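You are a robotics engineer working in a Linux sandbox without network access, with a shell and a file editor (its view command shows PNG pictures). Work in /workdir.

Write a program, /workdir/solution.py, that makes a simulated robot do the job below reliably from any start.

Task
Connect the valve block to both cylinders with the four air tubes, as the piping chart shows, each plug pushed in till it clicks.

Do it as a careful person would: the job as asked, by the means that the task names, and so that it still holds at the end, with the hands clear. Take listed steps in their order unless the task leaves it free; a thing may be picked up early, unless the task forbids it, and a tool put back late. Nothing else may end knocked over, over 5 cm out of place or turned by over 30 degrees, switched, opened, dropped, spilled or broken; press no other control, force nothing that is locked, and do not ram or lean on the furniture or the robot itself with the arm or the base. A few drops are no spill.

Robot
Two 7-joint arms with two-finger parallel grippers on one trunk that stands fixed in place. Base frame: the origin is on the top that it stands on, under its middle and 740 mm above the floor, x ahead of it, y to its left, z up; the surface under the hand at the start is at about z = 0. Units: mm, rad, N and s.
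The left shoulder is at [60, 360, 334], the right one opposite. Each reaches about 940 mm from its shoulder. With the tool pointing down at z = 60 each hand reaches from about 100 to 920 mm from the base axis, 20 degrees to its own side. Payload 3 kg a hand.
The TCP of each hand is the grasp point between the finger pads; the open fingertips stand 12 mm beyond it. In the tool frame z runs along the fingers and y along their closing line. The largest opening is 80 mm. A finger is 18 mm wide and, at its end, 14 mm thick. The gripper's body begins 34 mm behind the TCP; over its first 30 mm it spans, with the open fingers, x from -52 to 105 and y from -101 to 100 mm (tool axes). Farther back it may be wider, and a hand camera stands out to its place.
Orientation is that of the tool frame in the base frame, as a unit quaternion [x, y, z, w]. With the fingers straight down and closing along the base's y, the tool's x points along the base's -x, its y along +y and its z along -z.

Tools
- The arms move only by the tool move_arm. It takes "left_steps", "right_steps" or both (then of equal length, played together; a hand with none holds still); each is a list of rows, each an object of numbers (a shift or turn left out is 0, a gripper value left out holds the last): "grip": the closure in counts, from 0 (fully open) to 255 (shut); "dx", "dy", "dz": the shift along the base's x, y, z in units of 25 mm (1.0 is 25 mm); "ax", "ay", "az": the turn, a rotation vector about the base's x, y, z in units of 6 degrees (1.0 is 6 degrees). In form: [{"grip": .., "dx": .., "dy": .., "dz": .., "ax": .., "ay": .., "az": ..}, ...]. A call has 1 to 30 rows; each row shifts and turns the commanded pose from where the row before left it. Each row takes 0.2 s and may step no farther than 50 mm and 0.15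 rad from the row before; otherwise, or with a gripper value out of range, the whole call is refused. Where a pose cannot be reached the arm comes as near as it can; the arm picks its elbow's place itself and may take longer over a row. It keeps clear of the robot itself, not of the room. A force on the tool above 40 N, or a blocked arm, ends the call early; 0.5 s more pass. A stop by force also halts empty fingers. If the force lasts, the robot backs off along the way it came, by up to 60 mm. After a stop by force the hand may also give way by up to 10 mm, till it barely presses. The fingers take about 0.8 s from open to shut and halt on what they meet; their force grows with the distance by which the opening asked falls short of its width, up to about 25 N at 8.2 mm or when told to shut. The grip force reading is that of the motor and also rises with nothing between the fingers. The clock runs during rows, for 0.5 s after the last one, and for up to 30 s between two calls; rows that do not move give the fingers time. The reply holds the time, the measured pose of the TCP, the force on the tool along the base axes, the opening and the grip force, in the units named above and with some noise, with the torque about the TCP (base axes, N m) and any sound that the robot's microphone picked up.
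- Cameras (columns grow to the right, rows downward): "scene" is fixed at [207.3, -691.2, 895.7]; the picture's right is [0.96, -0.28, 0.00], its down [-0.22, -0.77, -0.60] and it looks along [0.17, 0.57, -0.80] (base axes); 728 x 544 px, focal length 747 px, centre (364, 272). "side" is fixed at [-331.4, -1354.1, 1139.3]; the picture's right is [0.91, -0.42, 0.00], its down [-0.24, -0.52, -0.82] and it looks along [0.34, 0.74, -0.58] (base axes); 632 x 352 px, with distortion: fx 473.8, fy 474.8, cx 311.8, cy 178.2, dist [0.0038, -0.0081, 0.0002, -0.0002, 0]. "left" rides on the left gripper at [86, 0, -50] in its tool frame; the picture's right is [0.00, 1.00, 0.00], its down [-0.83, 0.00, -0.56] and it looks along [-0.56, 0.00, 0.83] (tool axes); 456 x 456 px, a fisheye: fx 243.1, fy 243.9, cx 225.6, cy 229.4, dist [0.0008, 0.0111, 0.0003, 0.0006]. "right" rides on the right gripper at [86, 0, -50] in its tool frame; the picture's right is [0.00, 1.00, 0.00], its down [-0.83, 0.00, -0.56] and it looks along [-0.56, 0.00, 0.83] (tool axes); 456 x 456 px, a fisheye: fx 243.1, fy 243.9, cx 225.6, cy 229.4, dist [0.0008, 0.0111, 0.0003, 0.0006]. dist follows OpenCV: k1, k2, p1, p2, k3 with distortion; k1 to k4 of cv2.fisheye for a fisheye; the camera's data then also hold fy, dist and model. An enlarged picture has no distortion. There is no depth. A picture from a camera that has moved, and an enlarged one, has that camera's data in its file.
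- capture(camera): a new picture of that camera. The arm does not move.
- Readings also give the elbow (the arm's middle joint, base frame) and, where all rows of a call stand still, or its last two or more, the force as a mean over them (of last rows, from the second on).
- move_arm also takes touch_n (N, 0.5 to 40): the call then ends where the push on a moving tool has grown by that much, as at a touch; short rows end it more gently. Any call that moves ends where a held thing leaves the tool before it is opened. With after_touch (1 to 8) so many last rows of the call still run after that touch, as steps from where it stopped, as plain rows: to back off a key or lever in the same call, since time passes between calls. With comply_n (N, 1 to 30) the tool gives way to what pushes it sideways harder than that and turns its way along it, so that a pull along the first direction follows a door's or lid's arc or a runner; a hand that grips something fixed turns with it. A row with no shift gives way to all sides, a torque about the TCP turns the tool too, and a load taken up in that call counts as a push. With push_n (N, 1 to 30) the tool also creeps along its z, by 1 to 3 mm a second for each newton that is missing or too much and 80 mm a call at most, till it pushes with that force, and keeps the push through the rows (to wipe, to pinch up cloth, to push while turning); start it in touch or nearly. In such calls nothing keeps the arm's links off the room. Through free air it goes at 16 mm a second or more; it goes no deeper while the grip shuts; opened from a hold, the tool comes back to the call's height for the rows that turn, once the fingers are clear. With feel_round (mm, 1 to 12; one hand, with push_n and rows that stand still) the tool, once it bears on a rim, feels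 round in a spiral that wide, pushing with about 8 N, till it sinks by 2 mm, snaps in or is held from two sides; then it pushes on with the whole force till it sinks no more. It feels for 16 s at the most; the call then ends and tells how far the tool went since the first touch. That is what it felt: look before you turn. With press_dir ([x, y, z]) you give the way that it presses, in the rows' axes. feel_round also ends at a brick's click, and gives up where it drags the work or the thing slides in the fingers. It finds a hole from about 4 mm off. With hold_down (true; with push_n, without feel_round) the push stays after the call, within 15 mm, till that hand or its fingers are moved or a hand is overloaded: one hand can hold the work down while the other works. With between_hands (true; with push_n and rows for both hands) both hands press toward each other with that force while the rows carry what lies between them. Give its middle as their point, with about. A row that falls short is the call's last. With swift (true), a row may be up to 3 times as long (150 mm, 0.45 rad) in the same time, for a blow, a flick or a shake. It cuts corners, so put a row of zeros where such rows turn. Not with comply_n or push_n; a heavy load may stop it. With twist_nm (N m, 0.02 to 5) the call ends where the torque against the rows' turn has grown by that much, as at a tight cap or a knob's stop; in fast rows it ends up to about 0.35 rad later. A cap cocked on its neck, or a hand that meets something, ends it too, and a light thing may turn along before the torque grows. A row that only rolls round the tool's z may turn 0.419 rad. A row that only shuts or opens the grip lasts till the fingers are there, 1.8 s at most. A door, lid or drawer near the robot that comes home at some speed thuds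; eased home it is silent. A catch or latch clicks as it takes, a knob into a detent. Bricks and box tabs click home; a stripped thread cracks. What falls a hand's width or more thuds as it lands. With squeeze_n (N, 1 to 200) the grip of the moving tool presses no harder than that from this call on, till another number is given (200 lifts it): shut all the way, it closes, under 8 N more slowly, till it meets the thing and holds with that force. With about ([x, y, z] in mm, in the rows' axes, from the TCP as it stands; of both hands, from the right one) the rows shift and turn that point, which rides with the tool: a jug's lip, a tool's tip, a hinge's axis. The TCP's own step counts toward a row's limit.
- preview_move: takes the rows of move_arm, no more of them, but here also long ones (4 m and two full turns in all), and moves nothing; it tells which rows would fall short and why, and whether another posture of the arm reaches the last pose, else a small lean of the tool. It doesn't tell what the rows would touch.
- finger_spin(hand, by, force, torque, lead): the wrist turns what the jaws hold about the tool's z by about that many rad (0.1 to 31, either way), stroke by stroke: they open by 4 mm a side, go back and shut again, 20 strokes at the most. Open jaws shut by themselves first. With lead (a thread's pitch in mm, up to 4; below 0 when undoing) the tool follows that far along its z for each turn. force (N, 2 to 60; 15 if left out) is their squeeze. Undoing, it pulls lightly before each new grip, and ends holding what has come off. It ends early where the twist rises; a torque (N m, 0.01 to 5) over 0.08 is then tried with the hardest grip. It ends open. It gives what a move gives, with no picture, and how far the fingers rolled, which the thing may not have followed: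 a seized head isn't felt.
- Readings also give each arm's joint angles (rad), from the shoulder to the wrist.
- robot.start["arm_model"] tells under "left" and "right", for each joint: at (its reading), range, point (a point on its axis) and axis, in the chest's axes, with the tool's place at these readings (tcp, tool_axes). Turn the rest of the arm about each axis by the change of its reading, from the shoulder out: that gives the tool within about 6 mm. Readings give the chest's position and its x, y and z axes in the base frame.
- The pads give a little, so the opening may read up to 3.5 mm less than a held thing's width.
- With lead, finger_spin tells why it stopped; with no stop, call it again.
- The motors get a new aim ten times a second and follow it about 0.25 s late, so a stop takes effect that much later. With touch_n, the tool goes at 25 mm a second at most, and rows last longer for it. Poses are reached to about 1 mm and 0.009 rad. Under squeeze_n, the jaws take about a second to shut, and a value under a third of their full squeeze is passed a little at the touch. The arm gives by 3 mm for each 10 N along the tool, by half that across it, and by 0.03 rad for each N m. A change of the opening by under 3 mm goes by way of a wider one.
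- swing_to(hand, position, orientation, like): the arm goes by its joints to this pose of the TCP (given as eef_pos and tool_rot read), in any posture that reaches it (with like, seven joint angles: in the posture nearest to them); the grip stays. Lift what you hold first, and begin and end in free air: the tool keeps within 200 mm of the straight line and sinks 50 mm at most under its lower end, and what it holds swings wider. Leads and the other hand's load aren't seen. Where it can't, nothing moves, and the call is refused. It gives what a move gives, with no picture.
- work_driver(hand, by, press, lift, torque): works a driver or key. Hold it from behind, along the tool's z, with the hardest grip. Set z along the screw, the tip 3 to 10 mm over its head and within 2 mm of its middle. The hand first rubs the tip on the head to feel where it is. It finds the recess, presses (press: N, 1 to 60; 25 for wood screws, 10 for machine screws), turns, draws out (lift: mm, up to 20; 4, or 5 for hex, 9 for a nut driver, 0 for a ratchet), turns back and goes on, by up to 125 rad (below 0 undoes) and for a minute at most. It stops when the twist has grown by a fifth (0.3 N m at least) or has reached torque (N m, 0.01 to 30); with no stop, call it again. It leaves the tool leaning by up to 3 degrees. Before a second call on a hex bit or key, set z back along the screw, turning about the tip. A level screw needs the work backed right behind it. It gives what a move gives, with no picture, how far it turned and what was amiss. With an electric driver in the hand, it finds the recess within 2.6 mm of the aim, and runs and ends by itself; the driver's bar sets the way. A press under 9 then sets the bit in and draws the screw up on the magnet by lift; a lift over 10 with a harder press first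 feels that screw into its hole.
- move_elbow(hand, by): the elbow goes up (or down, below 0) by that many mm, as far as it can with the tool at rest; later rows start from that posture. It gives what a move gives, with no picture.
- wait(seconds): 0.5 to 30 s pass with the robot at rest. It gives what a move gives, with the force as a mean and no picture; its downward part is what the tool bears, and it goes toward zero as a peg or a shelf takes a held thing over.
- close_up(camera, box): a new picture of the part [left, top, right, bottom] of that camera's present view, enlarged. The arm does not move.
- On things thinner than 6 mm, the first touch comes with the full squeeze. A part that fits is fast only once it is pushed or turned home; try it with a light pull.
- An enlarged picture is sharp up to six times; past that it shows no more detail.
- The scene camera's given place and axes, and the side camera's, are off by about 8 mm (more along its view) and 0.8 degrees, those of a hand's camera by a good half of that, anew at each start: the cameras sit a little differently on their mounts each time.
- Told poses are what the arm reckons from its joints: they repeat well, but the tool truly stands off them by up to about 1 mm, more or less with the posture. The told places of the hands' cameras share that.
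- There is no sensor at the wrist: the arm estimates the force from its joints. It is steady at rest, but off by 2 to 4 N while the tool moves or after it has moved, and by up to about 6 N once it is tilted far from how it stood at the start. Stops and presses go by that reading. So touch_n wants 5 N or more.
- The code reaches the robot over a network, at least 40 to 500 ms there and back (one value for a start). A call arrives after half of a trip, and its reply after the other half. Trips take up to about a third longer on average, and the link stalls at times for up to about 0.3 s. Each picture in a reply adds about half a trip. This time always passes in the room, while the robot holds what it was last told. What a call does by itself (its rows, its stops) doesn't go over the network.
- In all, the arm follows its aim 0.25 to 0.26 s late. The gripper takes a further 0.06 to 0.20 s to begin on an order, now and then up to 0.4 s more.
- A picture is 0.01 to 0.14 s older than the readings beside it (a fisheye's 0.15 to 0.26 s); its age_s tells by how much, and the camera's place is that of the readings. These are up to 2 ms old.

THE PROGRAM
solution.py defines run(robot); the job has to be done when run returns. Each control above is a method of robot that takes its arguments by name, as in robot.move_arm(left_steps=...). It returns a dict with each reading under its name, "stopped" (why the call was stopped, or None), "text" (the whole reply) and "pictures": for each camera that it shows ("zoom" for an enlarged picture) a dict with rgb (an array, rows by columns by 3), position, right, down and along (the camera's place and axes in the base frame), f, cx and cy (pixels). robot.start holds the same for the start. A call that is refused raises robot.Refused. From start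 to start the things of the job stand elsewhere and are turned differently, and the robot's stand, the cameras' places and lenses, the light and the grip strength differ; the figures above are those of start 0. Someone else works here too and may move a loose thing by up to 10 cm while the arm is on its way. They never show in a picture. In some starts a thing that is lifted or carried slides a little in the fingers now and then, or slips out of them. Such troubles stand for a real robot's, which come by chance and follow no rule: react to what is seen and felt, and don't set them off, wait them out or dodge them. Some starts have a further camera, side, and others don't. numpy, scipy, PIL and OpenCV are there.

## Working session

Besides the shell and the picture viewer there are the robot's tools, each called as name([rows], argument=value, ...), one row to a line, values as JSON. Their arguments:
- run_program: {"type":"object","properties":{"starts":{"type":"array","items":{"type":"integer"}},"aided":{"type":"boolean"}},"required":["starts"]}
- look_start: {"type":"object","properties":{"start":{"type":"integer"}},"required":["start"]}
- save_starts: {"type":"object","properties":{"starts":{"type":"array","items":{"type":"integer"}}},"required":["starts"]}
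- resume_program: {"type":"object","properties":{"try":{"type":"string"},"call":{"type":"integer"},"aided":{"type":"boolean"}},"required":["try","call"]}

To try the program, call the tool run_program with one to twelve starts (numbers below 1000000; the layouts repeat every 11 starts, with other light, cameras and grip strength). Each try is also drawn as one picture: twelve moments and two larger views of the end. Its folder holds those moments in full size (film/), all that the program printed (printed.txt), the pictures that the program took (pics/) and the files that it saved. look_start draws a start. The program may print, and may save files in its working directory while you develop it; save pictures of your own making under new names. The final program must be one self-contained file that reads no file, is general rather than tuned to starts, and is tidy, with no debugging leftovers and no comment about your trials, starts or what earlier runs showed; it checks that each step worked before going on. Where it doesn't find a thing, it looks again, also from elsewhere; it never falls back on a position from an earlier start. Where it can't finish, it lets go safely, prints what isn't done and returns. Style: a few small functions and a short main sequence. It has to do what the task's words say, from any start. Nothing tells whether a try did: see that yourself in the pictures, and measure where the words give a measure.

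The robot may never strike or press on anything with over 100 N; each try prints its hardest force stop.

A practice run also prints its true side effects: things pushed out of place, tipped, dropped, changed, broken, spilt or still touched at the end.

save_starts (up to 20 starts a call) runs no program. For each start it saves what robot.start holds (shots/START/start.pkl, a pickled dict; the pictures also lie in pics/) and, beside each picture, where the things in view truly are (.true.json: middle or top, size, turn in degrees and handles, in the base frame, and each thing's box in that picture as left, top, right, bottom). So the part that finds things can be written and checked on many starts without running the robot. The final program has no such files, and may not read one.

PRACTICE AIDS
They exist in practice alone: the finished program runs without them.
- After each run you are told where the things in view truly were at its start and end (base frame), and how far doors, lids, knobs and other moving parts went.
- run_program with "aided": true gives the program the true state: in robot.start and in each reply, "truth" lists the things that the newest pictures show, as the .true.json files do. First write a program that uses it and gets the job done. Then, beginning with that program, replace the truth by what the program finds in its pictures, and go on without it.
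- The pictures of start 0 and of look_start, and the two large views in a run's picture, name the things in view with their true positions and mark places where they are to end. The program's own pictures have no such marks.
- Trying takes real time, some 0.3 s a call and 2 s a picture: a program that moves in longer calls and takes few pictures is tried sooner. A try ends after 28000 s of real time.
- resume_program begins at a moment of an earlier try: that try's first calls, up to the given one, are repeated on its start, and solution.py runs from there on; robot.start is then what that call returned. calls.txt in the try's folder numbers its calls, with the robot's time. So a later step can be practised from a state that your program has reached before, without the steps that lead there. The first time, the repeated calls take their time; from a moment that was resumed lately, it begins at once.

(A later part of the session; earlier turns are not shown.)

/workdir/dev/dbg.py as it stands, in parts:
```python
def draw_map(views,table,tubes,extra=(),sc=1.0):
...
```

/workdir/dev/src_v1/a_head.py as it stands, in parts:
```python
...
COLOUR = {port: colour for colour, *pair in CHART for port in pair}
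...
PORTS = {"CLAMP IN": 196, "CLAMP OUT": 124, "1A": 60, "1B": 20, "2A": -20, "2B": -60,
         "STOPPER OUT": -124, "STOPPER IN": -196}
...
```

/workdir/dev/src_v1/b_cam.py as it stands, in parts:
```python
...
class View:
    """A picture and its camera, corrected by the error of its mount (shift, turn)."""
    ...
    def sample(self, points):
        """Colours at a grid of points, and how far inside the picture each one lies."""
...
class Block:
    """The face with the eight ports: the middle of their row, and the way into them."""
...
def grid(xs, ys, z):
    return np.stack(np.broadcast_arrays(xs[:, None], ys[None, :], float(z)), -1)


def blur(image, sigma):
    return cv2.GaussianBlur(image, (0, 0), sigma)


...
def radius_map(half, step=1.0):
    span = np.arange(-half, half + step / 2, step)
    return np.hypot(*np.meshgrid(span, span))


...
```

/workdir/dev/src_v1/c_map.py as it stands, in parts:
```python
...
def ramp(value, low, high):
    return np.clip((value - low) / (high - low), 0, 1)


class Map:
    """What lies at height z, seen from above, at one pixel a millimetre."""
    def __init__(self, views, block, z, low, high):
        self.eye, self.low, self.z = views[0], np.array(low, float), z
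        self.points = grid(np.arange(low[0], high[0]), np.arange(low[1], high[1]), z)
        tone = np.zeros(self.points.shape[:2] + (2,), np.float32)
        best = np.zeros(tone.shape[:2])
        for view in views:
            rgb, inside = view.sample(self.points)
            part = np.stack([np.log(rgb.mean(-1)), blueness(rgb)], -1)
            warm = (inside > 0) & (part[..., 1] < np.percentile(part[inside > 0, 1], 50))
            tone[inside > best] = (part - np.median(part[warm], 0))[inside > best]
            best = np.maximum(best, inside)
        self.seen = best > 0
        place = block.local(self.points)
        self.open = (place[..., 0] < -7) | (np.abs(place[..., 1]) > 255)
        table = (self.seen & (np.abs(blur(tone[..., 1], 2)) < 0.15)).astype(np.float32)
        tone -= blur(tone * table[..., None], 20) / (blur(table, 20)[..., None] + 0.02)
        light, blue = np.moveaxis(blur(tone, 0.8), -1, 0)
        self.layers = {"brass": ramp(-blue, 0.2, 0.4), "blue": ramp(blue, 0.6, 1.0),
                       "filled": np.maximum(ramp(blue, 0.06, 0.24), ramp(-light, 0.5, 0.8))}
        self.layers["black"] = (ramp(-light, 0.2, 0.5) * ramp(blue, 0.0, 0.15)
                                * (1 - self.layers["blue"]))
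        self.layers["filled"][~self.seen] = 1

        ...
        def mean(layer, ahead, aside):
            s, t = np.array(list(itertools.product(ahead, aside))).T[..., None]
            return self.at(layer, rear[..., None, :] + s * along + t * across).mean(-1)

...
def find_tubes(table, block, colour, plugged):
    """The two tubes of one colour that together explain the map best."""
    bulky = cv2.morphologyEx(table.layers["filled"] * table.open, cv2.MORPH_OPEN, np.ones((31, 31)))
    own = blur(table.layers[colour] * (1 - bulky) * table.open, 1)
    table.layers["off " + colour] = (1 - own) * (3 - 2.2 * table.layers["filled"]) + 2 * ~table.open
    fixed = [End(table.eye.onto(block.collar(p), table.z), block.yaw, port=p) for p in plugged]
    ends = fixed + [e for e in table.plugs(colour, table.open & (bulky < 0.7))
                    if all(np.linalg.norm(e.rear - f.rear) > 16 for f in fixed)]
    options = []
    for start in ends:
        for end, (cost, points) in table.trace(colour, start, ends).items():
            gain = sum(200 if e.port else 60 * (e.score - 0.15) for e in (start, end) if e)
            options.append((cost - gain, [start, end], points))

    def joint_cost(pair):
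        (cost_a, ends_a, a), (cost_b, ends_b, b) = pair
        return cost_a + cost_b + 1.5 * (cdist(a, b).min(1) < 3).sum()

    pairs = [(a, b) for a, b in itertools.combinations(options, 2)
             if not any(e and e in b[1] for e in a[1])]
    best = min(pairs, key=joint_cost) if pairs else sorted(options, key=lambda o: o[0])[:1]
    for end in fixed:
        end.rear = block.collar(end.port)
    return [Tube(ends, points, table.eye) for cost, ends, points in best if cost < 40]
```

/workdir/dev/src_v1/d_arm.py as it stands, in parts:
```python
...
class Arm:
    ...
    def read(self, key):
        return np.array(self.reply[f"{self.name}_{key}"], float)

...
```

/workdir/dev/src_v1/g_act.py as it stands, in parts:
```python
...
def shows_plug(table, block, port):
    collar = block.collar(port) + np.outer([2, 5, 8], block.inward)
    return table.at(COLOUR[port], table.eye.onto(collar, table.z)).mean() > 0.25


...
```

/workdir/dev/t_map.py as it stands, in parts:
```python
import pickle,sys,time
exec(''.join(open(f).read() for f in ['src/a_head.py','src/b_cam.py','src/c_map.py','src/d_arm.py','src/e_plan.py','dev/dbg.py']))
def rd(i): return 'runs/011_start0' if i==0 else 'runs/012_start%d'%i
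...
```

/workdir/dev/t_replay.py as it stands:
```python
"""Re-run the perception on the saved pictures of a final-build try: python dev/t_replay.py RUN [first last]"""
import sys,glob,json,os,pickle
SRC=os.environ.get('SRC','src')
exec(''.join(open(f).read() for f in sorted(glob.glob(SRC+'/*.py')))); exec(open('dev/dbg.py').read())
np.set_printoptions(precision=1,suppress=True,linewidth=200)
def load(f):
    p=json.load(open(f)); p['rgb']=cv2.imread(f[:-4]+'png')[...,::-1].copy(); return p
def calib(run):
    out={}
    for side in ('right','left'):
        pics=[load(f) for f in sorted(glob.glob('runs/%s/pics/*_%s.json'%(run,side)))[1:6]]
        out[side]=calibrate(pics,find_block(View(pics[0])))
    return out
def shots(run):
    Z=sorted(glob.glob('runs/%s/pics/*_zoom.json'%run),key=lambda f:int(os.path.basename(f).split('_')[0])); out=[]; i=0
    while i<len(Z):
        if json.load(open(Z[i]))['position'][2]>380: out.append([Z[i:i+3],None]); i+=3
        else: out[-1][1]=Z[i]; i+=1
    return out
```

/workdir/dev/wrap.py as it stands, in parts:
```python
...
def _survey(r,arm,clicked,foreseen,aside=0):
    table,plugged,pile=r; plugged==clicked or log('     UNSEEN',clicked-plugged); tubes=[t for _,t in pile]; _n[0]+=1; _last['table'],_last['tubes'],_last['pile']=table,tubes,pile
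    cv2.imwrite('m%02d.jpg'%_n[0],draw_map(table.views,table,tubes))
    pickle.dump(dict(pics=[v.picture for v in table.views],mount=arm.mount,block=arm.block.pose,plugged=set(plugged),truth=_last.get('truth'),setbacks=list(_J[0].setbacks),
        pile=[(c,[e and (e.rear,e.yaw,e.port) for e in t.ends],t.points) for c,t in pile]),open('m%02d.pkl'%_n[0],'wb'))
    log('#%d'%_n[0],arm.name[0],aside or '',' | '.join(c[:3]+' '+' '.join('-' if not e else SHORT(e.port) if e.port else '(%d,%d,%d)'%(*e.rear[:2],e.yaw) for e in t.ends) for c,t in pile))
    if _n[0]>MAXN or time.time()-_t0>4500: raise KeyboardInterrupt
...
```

View /workdir/v/rep.png

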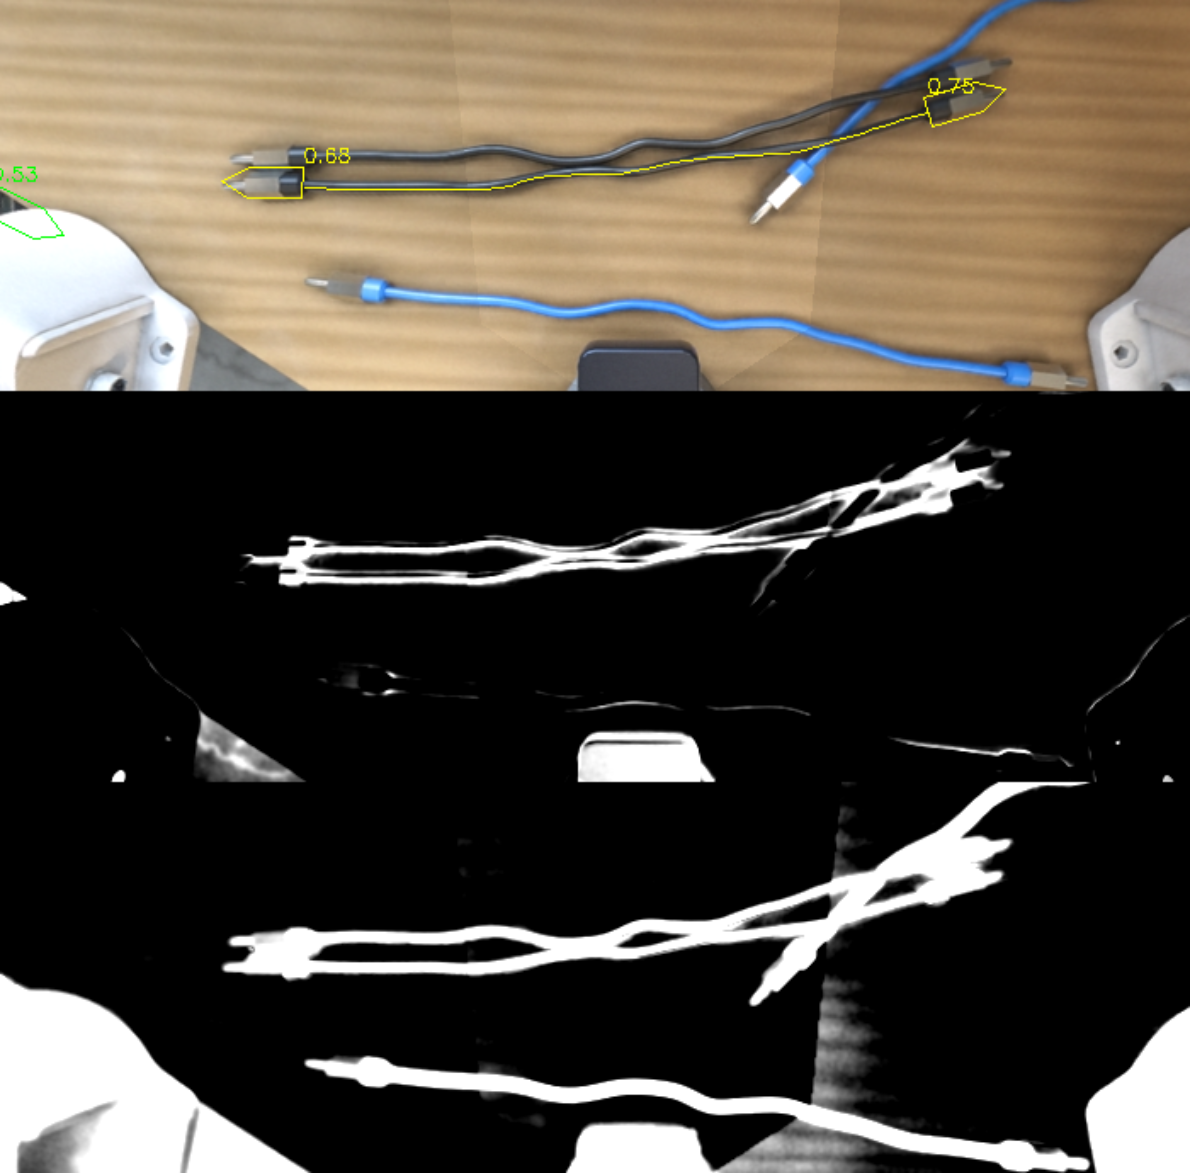

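```bash
cd /workdir && cat > /tmp/d.py <<'EOF'
exec(open('dev/t_replay.py').read())
import inspect
src=''.join(open(f).read() for f in sorted(glob.glob('src/c_map.py'))).replace('        self.layers = {"brass"','        self.light,self.blue=light,blue\n        self.layers = {"brass"')
exec(src)
rows=[]
for run,n in [('036_start30000',5),('036_start30006',8),('036_start30007',14),('036_start30001',3),('036_start30004',2),('036_start30008',5)]:
    cal=calib(run); S=shots(run)
    block,mount=cal['right']; views=[View(load(f),mount) for f in S[n][0]]
    t=Map(views,block,6,(-60,-500),(block.middle[0]+30,380))
    crop=lambda a:a[::-1,::-1][70:300,100:700]
    g=lambda a:np.dstack([np.clip(crop(a),0,1)*255]*3)
    rows.append(np.hstack([draw_map(views,t,[])[70:300,100:700],g(-t.light/1.6),g(t.blue/0.8+0.3)]))
    if n==5 and run.endswith('30000'):
        for y in (150,100,50):
            i=int(y+500); print('light',t.light[195:235,i].round(2).tolist()); print('blue',t.blue[195:235,i].round(2).tolist())
cv2.imwrite('v/rep.png',np.vstack(rows).astype(np.uint8))
EOF
python /tmp/d.py | sed 's/\([0-9]\.[0-9][0-9]\)[0-9]*/\1/g'
```

```text
light [0.00, -0.00, -0.02, -0.05, -0.07, -0.11, -0.23, -0.36, -0.47, -0.67, -0.77, -0.68, -0.37, -0.14, -0.25, -0.36, -0.31, -0.25, -0.21, -0.17, -0.14, -0.12, -0.11, -0.14, -0.23, -0.40, -0.58, -0.77, -0.81, -0.60, -0.28, -0.18, -0.25, -0.23, -0.14, -0.07, -0.02, -0.00, 0.01, 0.03]
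blue [-0.02, -0.02, -0.03, -0.03, -0.02, -0.01, -0.00, 0.00, 0.07, 0.15, 0.30, 0.46, 0.56, 0.55, 0.44, 0.25, 0.07, -0.00, -0.02, -0.02, -0.02, -0.02, -0.01, -0.0, 0.0, 0.00, 0.05, 0.14, 0.33, 0.5, 0.55, 0.51, 0.40, 0.21, 0.10, 0.05, 0.02, 0.03, 0.03, 0.02]
light [0.05, 0.05, 0.05, 0.02, -0.01, -0.12, -0.27, -0.37, -0.49, -0.62, -0.62, -0.46, -0.15, -0.07, -0.25, -0.18, -0.05, -0.01, -0.00, 0.0, 0.00, 0.01, 0.01, 0.0, -0.05, -0.10, -0.23, -0.40, -0.56, -0.74, -0.89, -0.87, -0.67, -0.31, -0.15, -0.20, -0.10, -0.03, -0.02, -0.03]
blue [0.01, 0.02, 0.03, 0.05, 0.05, 0.05, 0.05, 0.09, 0.17, 0.28, 0.41, 0.56, 0.62, 0.58, 0.43, 0.21, 0.10, 0.05, 0.05, 0.05, 0.05, 0.05, 0.05, 0.05, 0.05, 0.03, 0.02, 0.02, 0.05, 0.11, 0.21, 0.37, 0.52, 0.61, 0.56, 0.41, 0.21, 0.09, 0.02, 0.00]
light [0.09, 0.07, 0.07, 0.05, 0.02, 0.00, -0.01, -0.02, -0.05, -0.05, -0.05, -0.07, -0.10, -0.15, -0.23, -0.36, -0.60, -0.91, -0.94, -0.68, -0.36, -0.41, -0.86, -1.15, -1.20, -0.99, -0.69, -0.41, -0.43, -0.55, -0.36, -0.18, -0.10, -0.05, -0.00, 0.01, 0.03, 0.03, 0.03, 0.03]
blue [0.02, 0.02, 0.01, 0.00, 0.00, -0.0, -0.01, -0.02, -0.03, -0.05, -0.05, -0.03, -0.02, -0.01, 0.00, 0.05, 0.12, 0.23, 0.40, 0.55, 0.62, 0.64, 0.57, 0.40, 0.34, 0.40, 0.52, 0.58, 0.54, 0.34, 0.15, 0.05, 0.00, 0.00, 0.00, 0.00, 0.0, -0.00, -0.00, -0.01]
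```

View /workdir/v/rep.png

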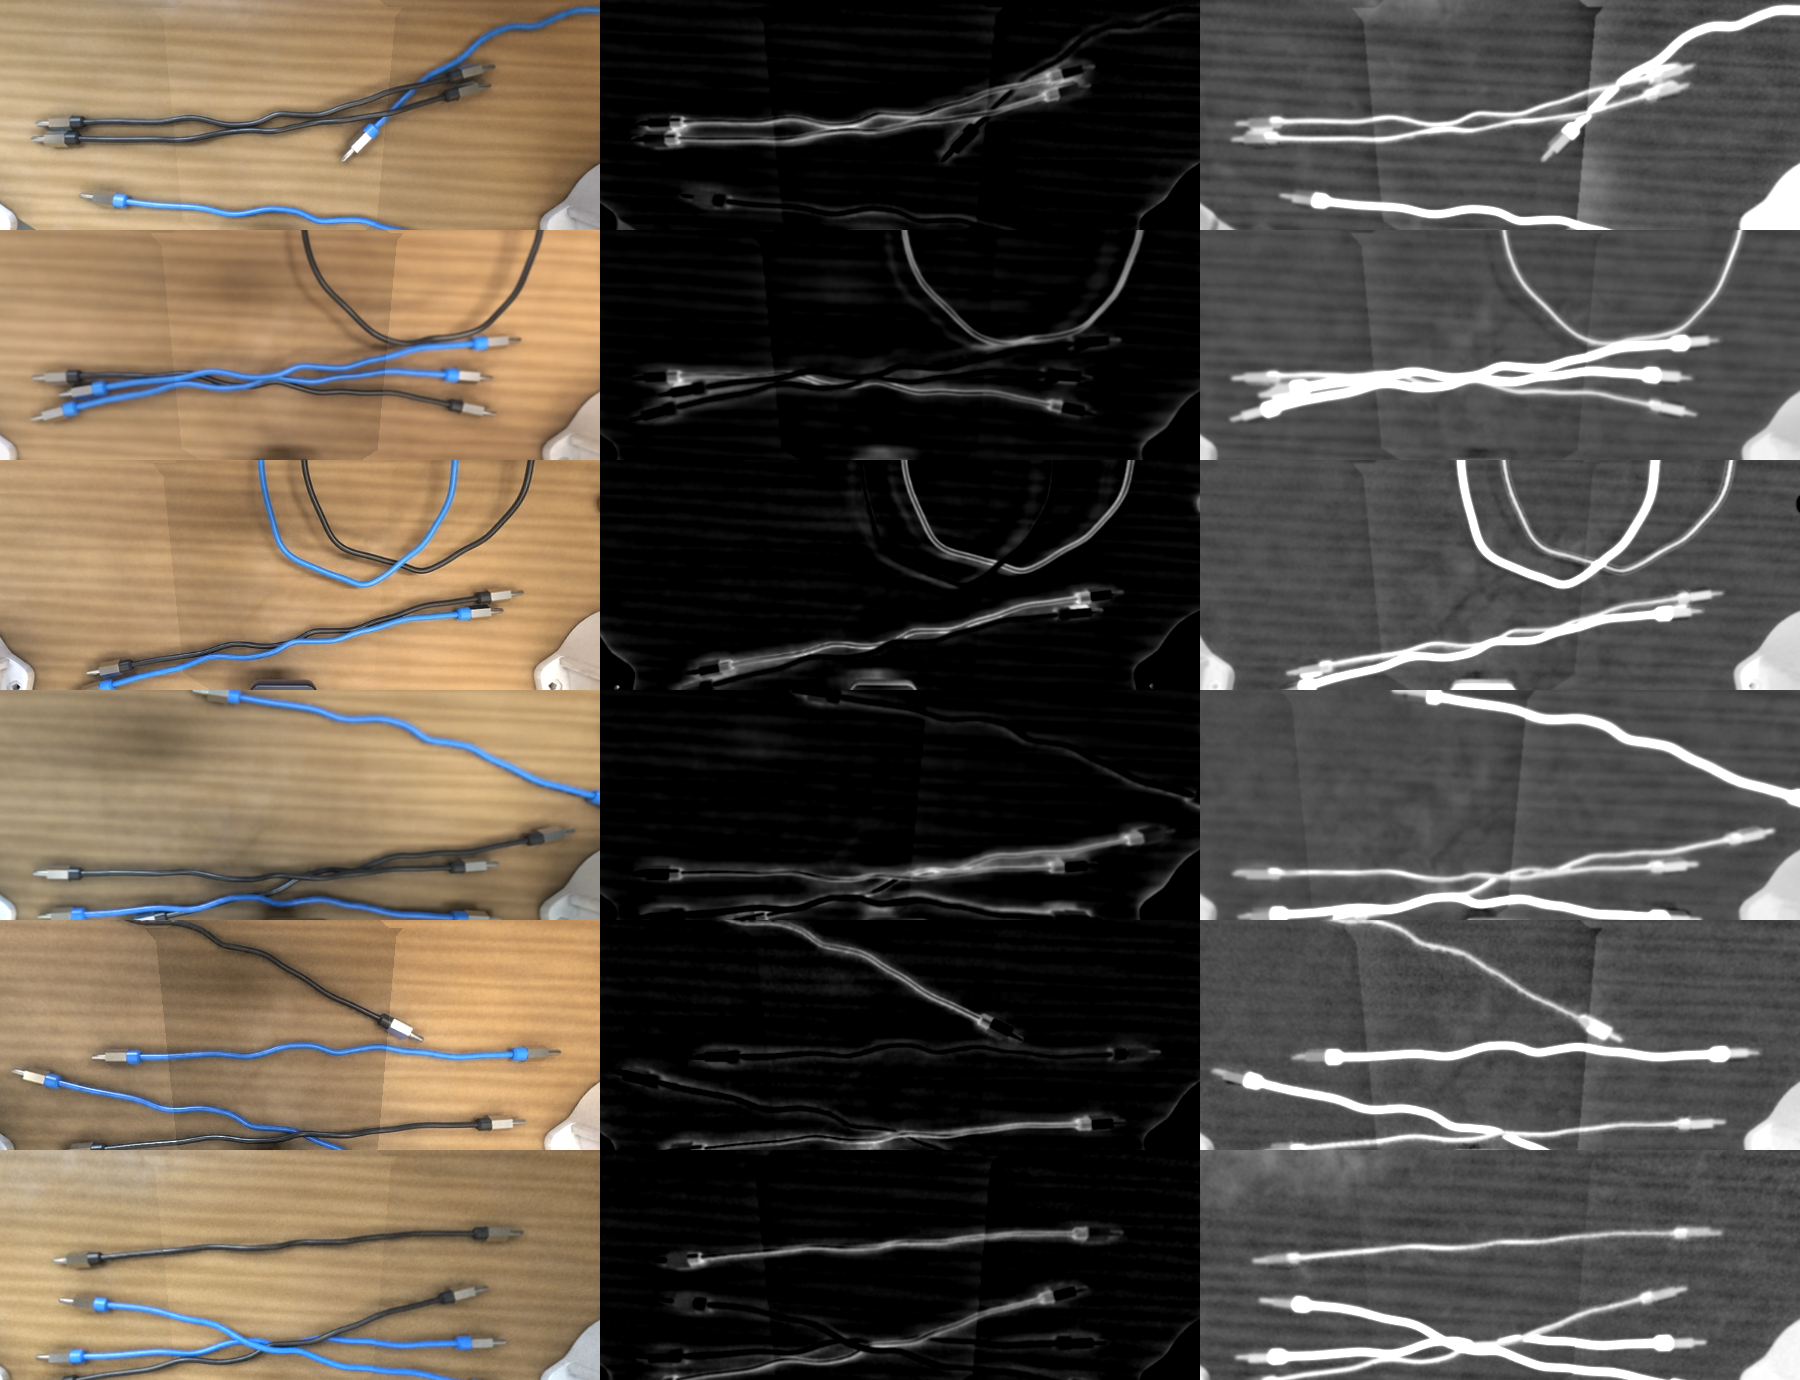

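```bash
cd /workdir && cat > dev/mk036.py <<'EOF'
"""Turn the pictures of final-build tries into survey pickles like those of the logged runs."""
exec(open('dev/t_replay.py').read())
for run in sys.argv[1:]:
    cal=calib(run); G=grid(np.arange(325.,420),np.arange(-300.,200),45)
    def edges(p):
        g=blur(np.log(View(p).sample(G)[0].mean(-1)),1.5); return g-blur(g,8)
    ref={s:edges(load(sorted(glob.glob('runs/%s/pics/*_%s.json'%(run,s)))[1])) for s in cal}
    os.makedirs('v/sv/'+run,exist_ok=True); seq=''
    for n,(files,aimf) in enumerate(shots(run)):
        pics=[load(f) for f in files]; e=edges(pics[1])
        side=max(ref,key=lambda s:np.corrcoef(ref[s].ravel(),e.ravel())[0,1]); block,mount=cal[side]
        table=Map([View(p,mount) for p in pics],block,6,(250,-400),(block.middle[0]+30,250))
        plugged={p for p in PORTS if shows_plug(table,block,p)}; seq+=side[0]+str(len(plugged))+' '
        pickle.dump(dict(pics=pics,mount=mount,block=block.pose,plugged=plugged),open('v/sv/%s/m%02d.pkl'%(run,n),'wb'))
    print(run,seq,flush=True)
EOF
export OMP_NUM_THREADS=1 OPENBLAS_NUM_THREADS=1; time (ls runs | grep ^036 | xargs -P 2 -n 3 python dev/mk036.py)
cat > dev/t_reg.py <<'EOF'
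"""python dev/t_reg.py TAG FILES... : perception on survey pickles, with the code in $SRC."""
exec(open('dev/t_replay.py').read())
cv2.setNumThreads(1); tag=sys.argv[1]; os.makedirs('v/reg_'+tag,exist_ok=True)
for f in sys.argv[2:]:
    d=pickle.load(open(f,'rb')); block=Block(d['block']); views=[View(p,d['mount']) for p in d['pics']]
    table=Map(views,block,6,(-60,-500),(block.middle[0]+30,380))
    shown={p for p in d['plugged'] if shows_plug(table,block,p)}
    pile=[(c,t) for c in ('blue','black') for t in find_tubes(table,block,c,[p for p in sorted(shown) if COLOUR[p]==c])]
    name='_'.join(f.split('/')[-2:])[:-4]
    pickle.dump(dict(f=f,lost=d['plugged']-shown,pile=[(c,[e and (e.rear,e.yaw,e.port,e.score) for e in t.ends],t.points) for c,t in pile]),open('v/reg_%s/%s.pkl'%(tag,name),'wb'))
    cv2.imwrite('v/reg_%s/%s.jpg'%(tag,name),draw_map(views,table,[t for _,t in pile]))
EOF
time SRC=dev/src_v1 python dev/t_reg.py old v/sv/036_start30000/m0[0-4].pkl
```

```text
036_start30003 l0 r0 r0 l0 r0 l1 l1 r2 l2 l3 r3 r3 r4 r5 l6 r6 l6 l7 r8 
036_start30000 r0 r0 r0 r0 r0 r0 r0 r0 r0 r0 r0 r0 r0 r0 r0 r0 r0 r0 r0 r0 r0 r0 r0 r0 r1 r1 r2 r3 r4 r4 r5 r6 r6 r6 r8 
036_start30004 l0 l1 l0 l0 l1 r2 l2 l3 r3 r4 l5 r6 r6 r7 l8 
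036_start30001 l0 r0 r0 r0 l0 l0 r0 l1 r1 r2 l2 l3 r4 r4 l4 l5 r6 r7 l8 
036_start30005 l0 l0 l0 r0 r0 l0 l1 l1 r2 l2 l2 l3 r3 r4 l4 r4 r5 l5 l5 l5 l6 l7 r8 
036_start30002 l0 r0 r0 r0 r0 l2 r0 l2 r1 l2 l2 l3 r4 r4 l6 r6 r7 l8 
036_start30006 l0 r0 l0 r0 r0 l0 l1 r2 r2 r2 r2 l3 r4 l5 r6 r7 l8 
036_start30009 l0 r0 r0 l0 r0 r0 l1 r1 r2 l3 r3 r4 l5 r6 r6 r7 l8 
036_start30010 l0 l0 l0 r0 r0 l1 r1 r2 l2 r2 l3 r4 r4 r4 l4 r5 l6 l7 r8 
036_start30007 l0 l0 l0 r0 l0 l0 l0 l1 r1 r2 l3 r3 r3 r4 l4 r4 r4 r5 l5 l5 l5 l5 l5 r5 r5 l5 l5 l6 l7 r7 r7 r7 r8 
036_start30015 l1 l1 l0 l0 l1 r2 l3 r4 l5 r5 r6 r6 r7 l8 
036_start30008 l1 r0 l0 l0 l1 l1 l1 r2 l3 r4 l3 l4 l4 l4 r5 l5 l5 l5 l5 l5 r5 r5 l5 l5 l5 l5 l5 l6 r7 l8 
real	0m29.675s
user	0m54.401s
sys	0m1.535s

real	0m30.587s
user	0m30.362s
sys	0m0.216s
```

```bash
cd /workdir && python - <<'EOF'
p='src/c_map.py'; s=open(p).read()
old='''    table.layers["off " + colour] = (1 - own) * (3 - 2.2 * table.layers["filled"]) + 2 * ~table.open
'''
new='''    off = (1 - own) * (3 - 2.2 * table.layers["filled"]) + 2 * ~table.open
    table.layers["off " + colour] = np.pad(off[:-1, :-1][1:, 1:], 1, constant_values=1)
'''.replace('off[:-1, :-1][1:, 1:]','off[1:-1, 1:-1]')
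assert old in s; s=s.replace(old,new); open(p,'w').write(s)
EOF
rm -rf /tmp/srcA /tmp/srcB; cp -r src /tmp/srcA; cp -r src /tmp/srcB; python - <<'EOF'
p='/tmp/srcB/c_map.py'; s=open(p).read()
old='''        self.layers["black"] = (ramp(-light, 0.2, 0.5) * ramp(blue, 0.0, 0.15)
                                * (1 - self.layers["blue"]))
'''
new='''        matt = cv2.morphologyEx(light, cv2.MORPH_OPEN, (radius_map(3) < 3.2).astype(np.uint8))
        self.layers["black"] = ramp(-matt, 0.2, 0.5) * ramp(blue, 0.0, 0.15) * (1 - self.layers["blue"])
'''
assert old in s; open(p,'w').write(s.replace(old,new))
p='dev/t_reg.py'; s=open(p).read(); s=s.replace("for c in ('blue','black')","for c in os.environ.get('COL','blue,black').split(',')"); open(p,'w').write(s)
EOF
cat > dev/t_cmp.py <<'EOF'
"""python dev/t_cmp.py TAG_A TAG_B : differences between two perception runs ('log' = as logged in the run)."""
import sys,glob,pickle,os,numpy as np
from scipy.spatial.distance import cdist
a,b=sys.argv[1:3]; st={a:[0,0,0,0],b:[0,0,0,0]}
f=lambda P:' | '.join(c[:3]+' '+' '.join('-' if not e else e[2] or '(%d,%d,%d)'%(*e[0][:2],e[1]) for e in E) for c,E,_ in P)
for fb in sorted(glob.glob('v/reg_%s/*.pkl'%b)):
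    db=pickle.load(open(fb,'rb')); B=db['pile']; cols={c for c,_,_ in B}
    if a=='log': A=pickle.load(open(db['f'],'rb')).get('pile')
    else:
        fa=fb.replace('reg_'+b,'reg_'+a); A=os.path.exists(fa) and pickle.load(open(fa,'rb'))['pile']
    if not A: continue
    A=[t for t in A if t[0] in cols]
    for k,P in ((a,A),(b,B)):
        st[k][0]+=1; st[k][1]+=2*len(cols)-len(P); st[k][2]+=sum(not e for _,E,_ in P for e in E); st[k][3]+=sum(abs(p[:,1]).max()>505 or p[:,0].min()<-65 for _,_,p in P)
    ends=lambda P:np.array([[*e[0][:2],e[1]%360/4] for _,E,_ in P for e in E if e]+[[9e3]*3])
    D=cdist(ends(A)[:,:2],ends(B)[:,:2])
    if len(A)!=len(B) or max(D.min(0).max(),D.min(1).max())>5 or db['lost']: print(os.path.basename(fb)[:-4],db['lost'] or '','\n   A',f(A),'\n   B',f(B))
print('surveys, tubes missing, hidden ends, off the map:',st)
EOF
export OMP_NUM_THREADS=1 OPENBLAS_NUM_THREADS=1 COL=black; rm -rf v/reg_*
(SRC=/tmp/srcA python dev/t_reg.py A v/sv/036_start30000/m0[3-9].pkl & SRC=/tmp/srcB python dev/t_reg.py B v/sv/036_start30000/m0[3-9].pkl; wait); python dev/t_cmp.py A B; python mont.py v/rep.png 2 0.8 v/reg_A/*m04.jpg v/reg_B/*m04.jpg v/reg_A/*m05.jpg v/reg_B/*m05.jpg v/reg_A/*m08.jpg v/reg_B/*m08.jpg
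```

```text
036_start30000_m03  
   A bla (103,-166,-103) - | bla (133,200,89) (141,-171,-96) 
   B bla (102,-167,-102) (132,200,88) | bla (141,-171,-95) (161,195,86)
036_start30000_m04  
   A bla (141,-163,-91) (145,202,85) | bla (157,-172,-95) - 
   B bla (160,197,89) (157,-172,-95) | bla (145,205,85) (141,-164,-90)
036_start30000_m05  
   A bla (190,-166,-73) (148,201,88) | bla (156,17,84) - 
   B bla (190,-165,-73) (163,196,92) | bla (209,-169,-74) (148,201,88)
036_start30000_m06  
   A bla (191,-166,-73) (147,197,88) | bla (157,21,80) - 
   B bla (162,195,91) (191,-166,-73) | bla (194,-111,-77) (147,200,88)
036_start30000_m07  
   A bla (191,-167,-73) (147,200,88) | bla (156,21,80) - 
   B bla (162,195,91) (191,-167,-73) | bla (194,-111,-77) (147,200,87)
036_start30000_m08  
   A bla (147,199,88) (191,-167,-73) | bla (195,-112,-79) - 
   B bla (147,200,88) (195,-112,-78) | bla (162,195,92) (191,-166,-73)
036_start30000_m09  
   A bla (191,-167,-73) (148,197,88) 
   B bla (162,195,92) (191,-166,-73) | bla (194,-111,-77) (147,200,88)
surveys, tubes missing, hidden ends, off the map: {'A': [7, 1, 6, np.int64(0)], 'B': [7, 0, 0, np.int64(0)]}
```

View /workdir/v/rep.png

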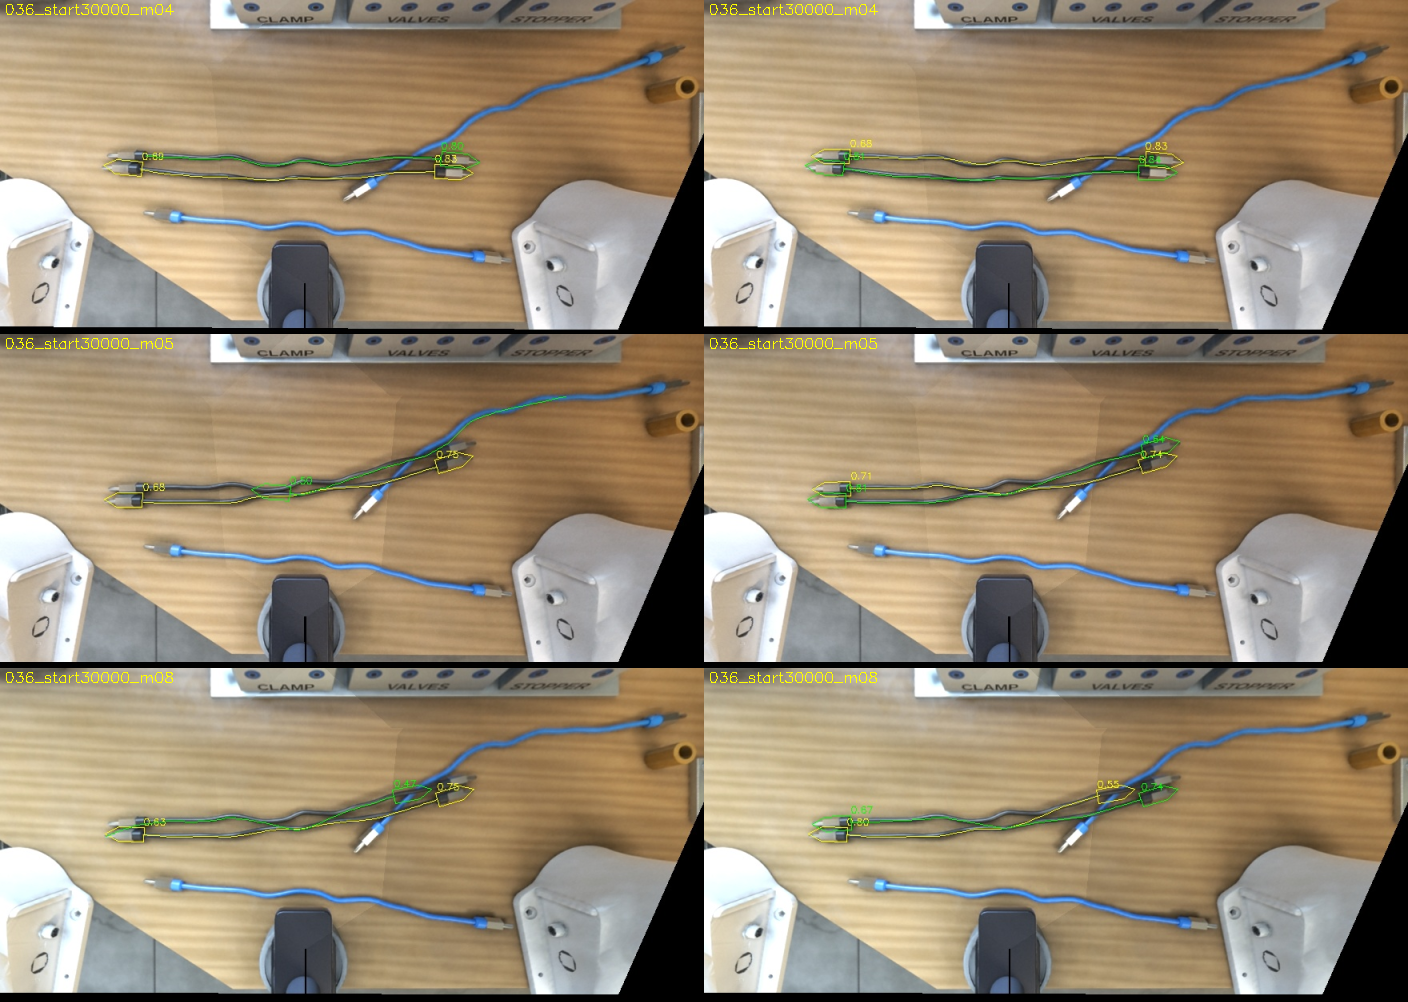

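```bash
cd /workdir && export OMP_NUM_THREADS=1 OPENBLAS_NUM_THREADS=1 COL=black; rm -rf v/reg_*
(SRC=dev/src_v1 python dev/t_reg.py old v/sv/036_*/m*.pkl; SRC=/tmp/srcB python dev/t_reg.py L runs/033_start2000[0-5]/m*.pkl) > /tmp/r1.txt 2>&1 &
(SRC=/tmp/srcB python dev/t_reg.py B v/sv/036_*/m*.pkl; SRC=/tmp/srcB python dev/t_reg.py L runs/033_start2000[6-9]/m*.pkl runs/033_start2001*/m*.pkl) > /tmp/r2.txt 2>&1 &
sleep 570; ls v/reg_old | wc -l; ls v/reg_B | wc -l
```

```text
322
318
```

```bash
cd /workdir; md5sum solution.py dev/final_v1.py; ls v/reg_old | wc -l; ls v/reg_B | wc -l; ls v/reg_L 2>/dev/null | wc -l; cat /tmp/r1.txt /tmp/r2.txt | tail; ps aux | grep t_reg | grep -v grep | wc -l
```

```text
d4dc3d09ede15583d5c318b1927fc82c  solution.py
d4dc3d09ede15583d5c318b1927fc82c  dev/final_v1.py
518
518
460
0
```

```bash
cd /workdir && python dev/t_cmp.py old B | cut -c1-150; echo ======; python dev/t_cmp.py log L | cut -c1-150
```

```text
036_start30000_m03  
   A bla (103,-166,-103) - | bla (133,200,89) (141,-171,-96) 
   B bla (102,-167,-102) (132,200,88) | bla (141,-171,-95) (161,195,86)
036_start30000_m04  
   A bla (141,-163,-91) (145,202,85) | bla (137,384,-115) - 
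   B bla (160,197,89) (157,-172,-95) | bla (145,205,85) (141,-164,-90)
036_start30000_m05  
   A bla (190,-166,-73) (148,201,88) | bla (138,385,-115) - 
   B bla (190,-165,-73) (163,196,92) | bla (209,-169,-74) (148,201,88)
036_start30000_m06  
   A bla (147,197,88) (191,-166,-73) | bla (136,387,-113) - 
   B bla (162,195,91) (191,-166,-73) | bla (194,-111,-77) (147,200,88)
036_start30000_m07  
   A bla (147,200,88) (191,-167,-73) | bla (135,387,-111) - 
   B bla (162,195,91) (191,-167,-73) | bla (194,-111,-77) (147,200,87)
036_start30000_m08  
   A bla (191,-167,-73) (147,199,88) | bla (135,388,-111) - 
   B bla (147,200,88) (195,-112,-78) | bla (162,195,92) (191,-166,-73)
036_start30000_m09  
   A bla (191,-167,-73) (148,197,88) | bla (136,387,-113) - 
   B bla (162,195,92) (191,-166,-73) | bla (194,-111,-77) (147,200,88)
036_start30000_m10  
   A bla (191,-167,-73) (147,200,88) | bla (135,387,-112) - 
   B bla (191,-166,-73) (162,195,91) | bla (194,-111,-77) (147,200,88)
036_start30000_m11  
   A bla (191,-167,-73) (147,197,88) | bla (135,388,-112) - 
   B bla (191,-166,-73) (162,194,92) | bla (210,-168,-75) (147,200,88)
036_start30000_m12  
   A bla (191,-166,-73) (147,200,88) | bla (135,388,-111) - 
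   B bla (162,195,91) (191,-166,-73) | bla (194,-110,-78) (146,200,87)
036_start30000_m13  
   A bla (147,199,88) (191,-167,-73) | bla (136,387,-112) - 
   B bla (147,200,87) (191,-167,-73) | bla (195,-112,-78) (162,195,92)
036_start30000_m14  
   A bla (191,-167,-73) (147,197,88) | bla (135,388,-112) - 
   B bla (191,-166,-73) (162,195,92) | bla (195,-111,-78) (147,200,88)
036_start30000_m20  
   A bla (116,-169,-93) (119,200,90) | bla (95,188,75) (69,-174,-97) 
   B bla (101,194,82) (69,-173,-97) | bla (115,-169,-93) (119,200,91)
036_start30000_m21  
   A bla (95,188,75) (72,-173,-98) | bla (118,-171,-95) (118,199,89) 
   B bla (116,-172,-92) (119,199,91) | bla (100,193,83) (71,-176,-98)
036_start30000_m22  
   A bla (95,187,75) (71,-175,-97) | bla (203,193,84) (189,-173,-92) 
   B bla (189,-173,-91) (204,196,85) | bla (71,-176,-97) (99,193,85)
036_start30000_m25  
   A bla (207,-58,68) STOPPER IN | bla (95,186,75) (70,-173,-97) 
   B bla (207,-58,68) STOPPER IN | bla (100,193,84) (69,-173,-97)
036_start30000_m26  
   A bla STOPPER IN 1B | bla (95,187,75) (71,-175,-98) 
   B bla STOPPER IN 1B | bla (71,-175,-97) (99,192,85)
036_start30000_m28  
   A bla STOPPER IN 1B | bla (71,-175,-97) (95,187,75) 
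   B bla STOPPER IN 1B | bla (71,-176,-96) (99,193,85)
036_start30000_m33  
   A bla - CLAMP IN | bla 1B STOPPER IN 
   B bla 1B STOPPER IN | bla (311,-220,1) CLAMP IN
036_start30001_m02  
   A bla (107,-169,-88) (98,198,87) 
   B bla (100,198,90) (107,-170,-87) | bla (55,114,96) (134,-250,-79)
036_start30001_m03  
   A bla (134,-250,-79) - | bla (107,-171,-87) (101,195,90) 
   B bla (100,196,90) (107,-171,-87) | bla (57,112,101) (134,-250,-79)
036_start30001_m05  
   A bla (101,-64,96) - | bla (101,193,92) (107,-170,-85) 
   B bla (107,-170,-85) (100,195,91) | bla (133,-250,-76) (56,113,99)
036_start30002_m06  
   A bla (196,30,66) - | bla (142,-249,-89) (128,115,86) 
   B bla (196,30,66) (311,-262,3) | bla (142,-249,-88) (128,118,87)
036_start30002_m07  
   A bla (198,30,66) STOPPER IN | bla (143,-249,-88) (132,116,92) 
   B bla - 1B | bla (198,30,66) STOPPER IN
036_start30002_m08  
   A bla - 1B | bla (142,-248,-89) (128,115,86) 
   B bla (310,-262,3) 1B | bla (142,-248,-89) (128,115,85)
036_start30002_m13  
   A bla - 1B | bla (109,-116,-94) CLAMP IN 
   B bla (311,-261,0) 1B | bla (109,-116,-94) CLAMP IN
036_start30004_m02  
   A bla (81,-194,-89) (62,173,94) | bla (188,-98,-116) (313,240,71) 
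   B bla (187,-97,-116) (315,247,74) | bla (62,173,94) (81,-194,-89)
036_start30006_m02  
   A bla (108,-169,-95) (139,201,87) | bla (125,92,78) (45,-203,-104) 
   B bla (139,201,87) (108,-169,-96) | bla (45,-203,-104) (134,153,76)
036_start30006_m03  
   A bla (108,-169,-96) (138,202,86) | bla (45,-203,-105) - 
   B bla (108,-169,-96) (138,202,86) | bla (45,-203,-104) (134,155,77)
036_start30006_m04  
   A bla (137,202,88) (108,-169,-96) | bla (44,-204,-104) - 
   B bla (137,202,88) (108,-169,-96) | bla (127,88,86) (44,-204,-104)
036_start30007_m21  
   A bla STOPPER IN 1B | bla (149,-64,-68) CLAMP IN 
   B bla STOPPER IN 1B | bla - CLAMP IN
036_start30008_m01  
   A bla (144,-162,-75) (64,198,103) | bla (318,91,78) (230,-264,-108) 
   B bla (144,-162,-75) (63,198,101) | bla (230,-264,-108) -
036_start30008_m02  
   A bla (143,-162,-74) (63,193,102) | bla (308,92,70) (229,-264,-106) 
   B bla (229,-265,-107) - | bla (143,-162,-74) (62,197,102)
036_start30008_m10  
   A bla - 1B | bla (143,-163,-76) (63,193,103) 
   B bla (310,-262,2) 1B | bla (143,-163,-76) (61,196,102)
036_start30015_m05  
   A bla 1B STOPPER IN | bla (81,-196,-90) (59,164,100) 
   B bla 1B STOPPER IN | bla (81,-196,-89) (53,174,88)
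surveys, tubes missing, hidden ends, off the map: {'old': [259, 1, 28, np.int64(11)], 'B': [259, 0, 11, np.int64(0)]}
======
033_start20000_m05  
   A bla (148,-161,-77) - | bla (49,175,100) (101,-191,-89) 
   B bla (101,-191,-90) (49,175,100) | bla (148,-161,-77) (100,202,97)
033_start20000_m06  
   A bla (148,-161,-77) - | bla (197,31,67) STOPPER IN 
   B bla (196,31,67) STOPPER IN | bla (101,203,100) (148,-161,-77)
033_start20003_m05  
   A bla (141,-250,-90) (131,119,91) | bla (74,-171,-99) (98,188,87) 
   B bla (141,-250,-90) (131,119,90) | bla (99,196,87) (74,-172,-98)
033_start20003_m08  
   A bla (141,-250,-90) (127,121,84) | bla 1B STOPPER IN 
   B bla 1B STOPPER IN | bla (141,-250,-90) (132,120,95)
033_start20006_m02  
   A bla (133,-243,-88) (118,125,93) | bla (233,211,77) (181,-150,-91) 
   B bla (118,125,93) (133,-243,-88) | bla (181,-150,-91) (235,216,79)
033_start20006_m09  
   A bla (119,117,91) (134,-243,-89) | bla 1B STOPPER IN 
   B bla 1B STOPPER IN | bla (118,128,90) (134,-243,-89)
033_start20007_m04  
   A bla (44,-203,-104) (133,155,74) | bla (255,63,87) (282,-301,-78) 
   B bla (44,-203,-103) (133,155,76) | bla (255,68,87) (282,-300,-78)
033_start20007_m09  
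   A bla (44,-202,-104) (131,161,128) | bla (201,-196,-81) (158,170,97) 
   B bla (200,-196,-80) (158,170,97) | bla (130,154,71) (44,-203,-103)
033_start20008_m04  
   A bla (132,-164,-82) (85,197,86) | bla (200,-191,-77) (135,171,95) 
   B bla (136,171,98) (200,-191,-77) | bla (88,197,95) (127,-172,-71)
033_start20009_m07  
   A bla (67,-197,-92) (88,146,76) | bla (199,38,69) STOPPER IN 
   B bla (199,38,70) STOPPER IN | bla (67,-197,-92) (89,179,77)
033_start20009_m08  
   A bla (68,-196,-91) (88,147,75) | bla STOPPER IN 1B 
   B bla STOPPER IN 1B | bla (88,181,85) (67,-196,-91)
033_start20010_m07  
   A bla (87,170,105) (145,-191,-85) | bla (109,158,111) (202,-197,-82) 
   B bla (86,174,107) (145,-191,-85) | bla (202,-197,-82) (103,158,62)
surveys, tubes missing, hidden ends, off the map: {'log': [230, 0, 3, np.int64(0)], 'L': [230, 0, 1, np.int64(0)]}
```

```bash
cd /workdir && python - <<'EOF'
import cv2,numpy as np
rows=[]
for n in ['036_start30007_m21','036_start30008_m01','036_start30006_m04','036_start30015_m05']:
    rows.append(np.hstack([cv2.imread('v/reg_%s/%s.jpg'%(t,n))[20:340,40:760] for t in ('old','B')]))
for n in ['033_start20008_m04','033_start20010_m07']:
    rows.append(np.hstack([cv2.imread('runs/%s/%s.jpg'%(n[:-4],n[-3:]))[20:340,40:760],cv2.imread('v/reg_L/%s.jpg'%n)[20:340,40:760]]))
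cv2.imwrite('v/rep.png',np.vstack(rows))
EOF
```

```text
(no output)
```

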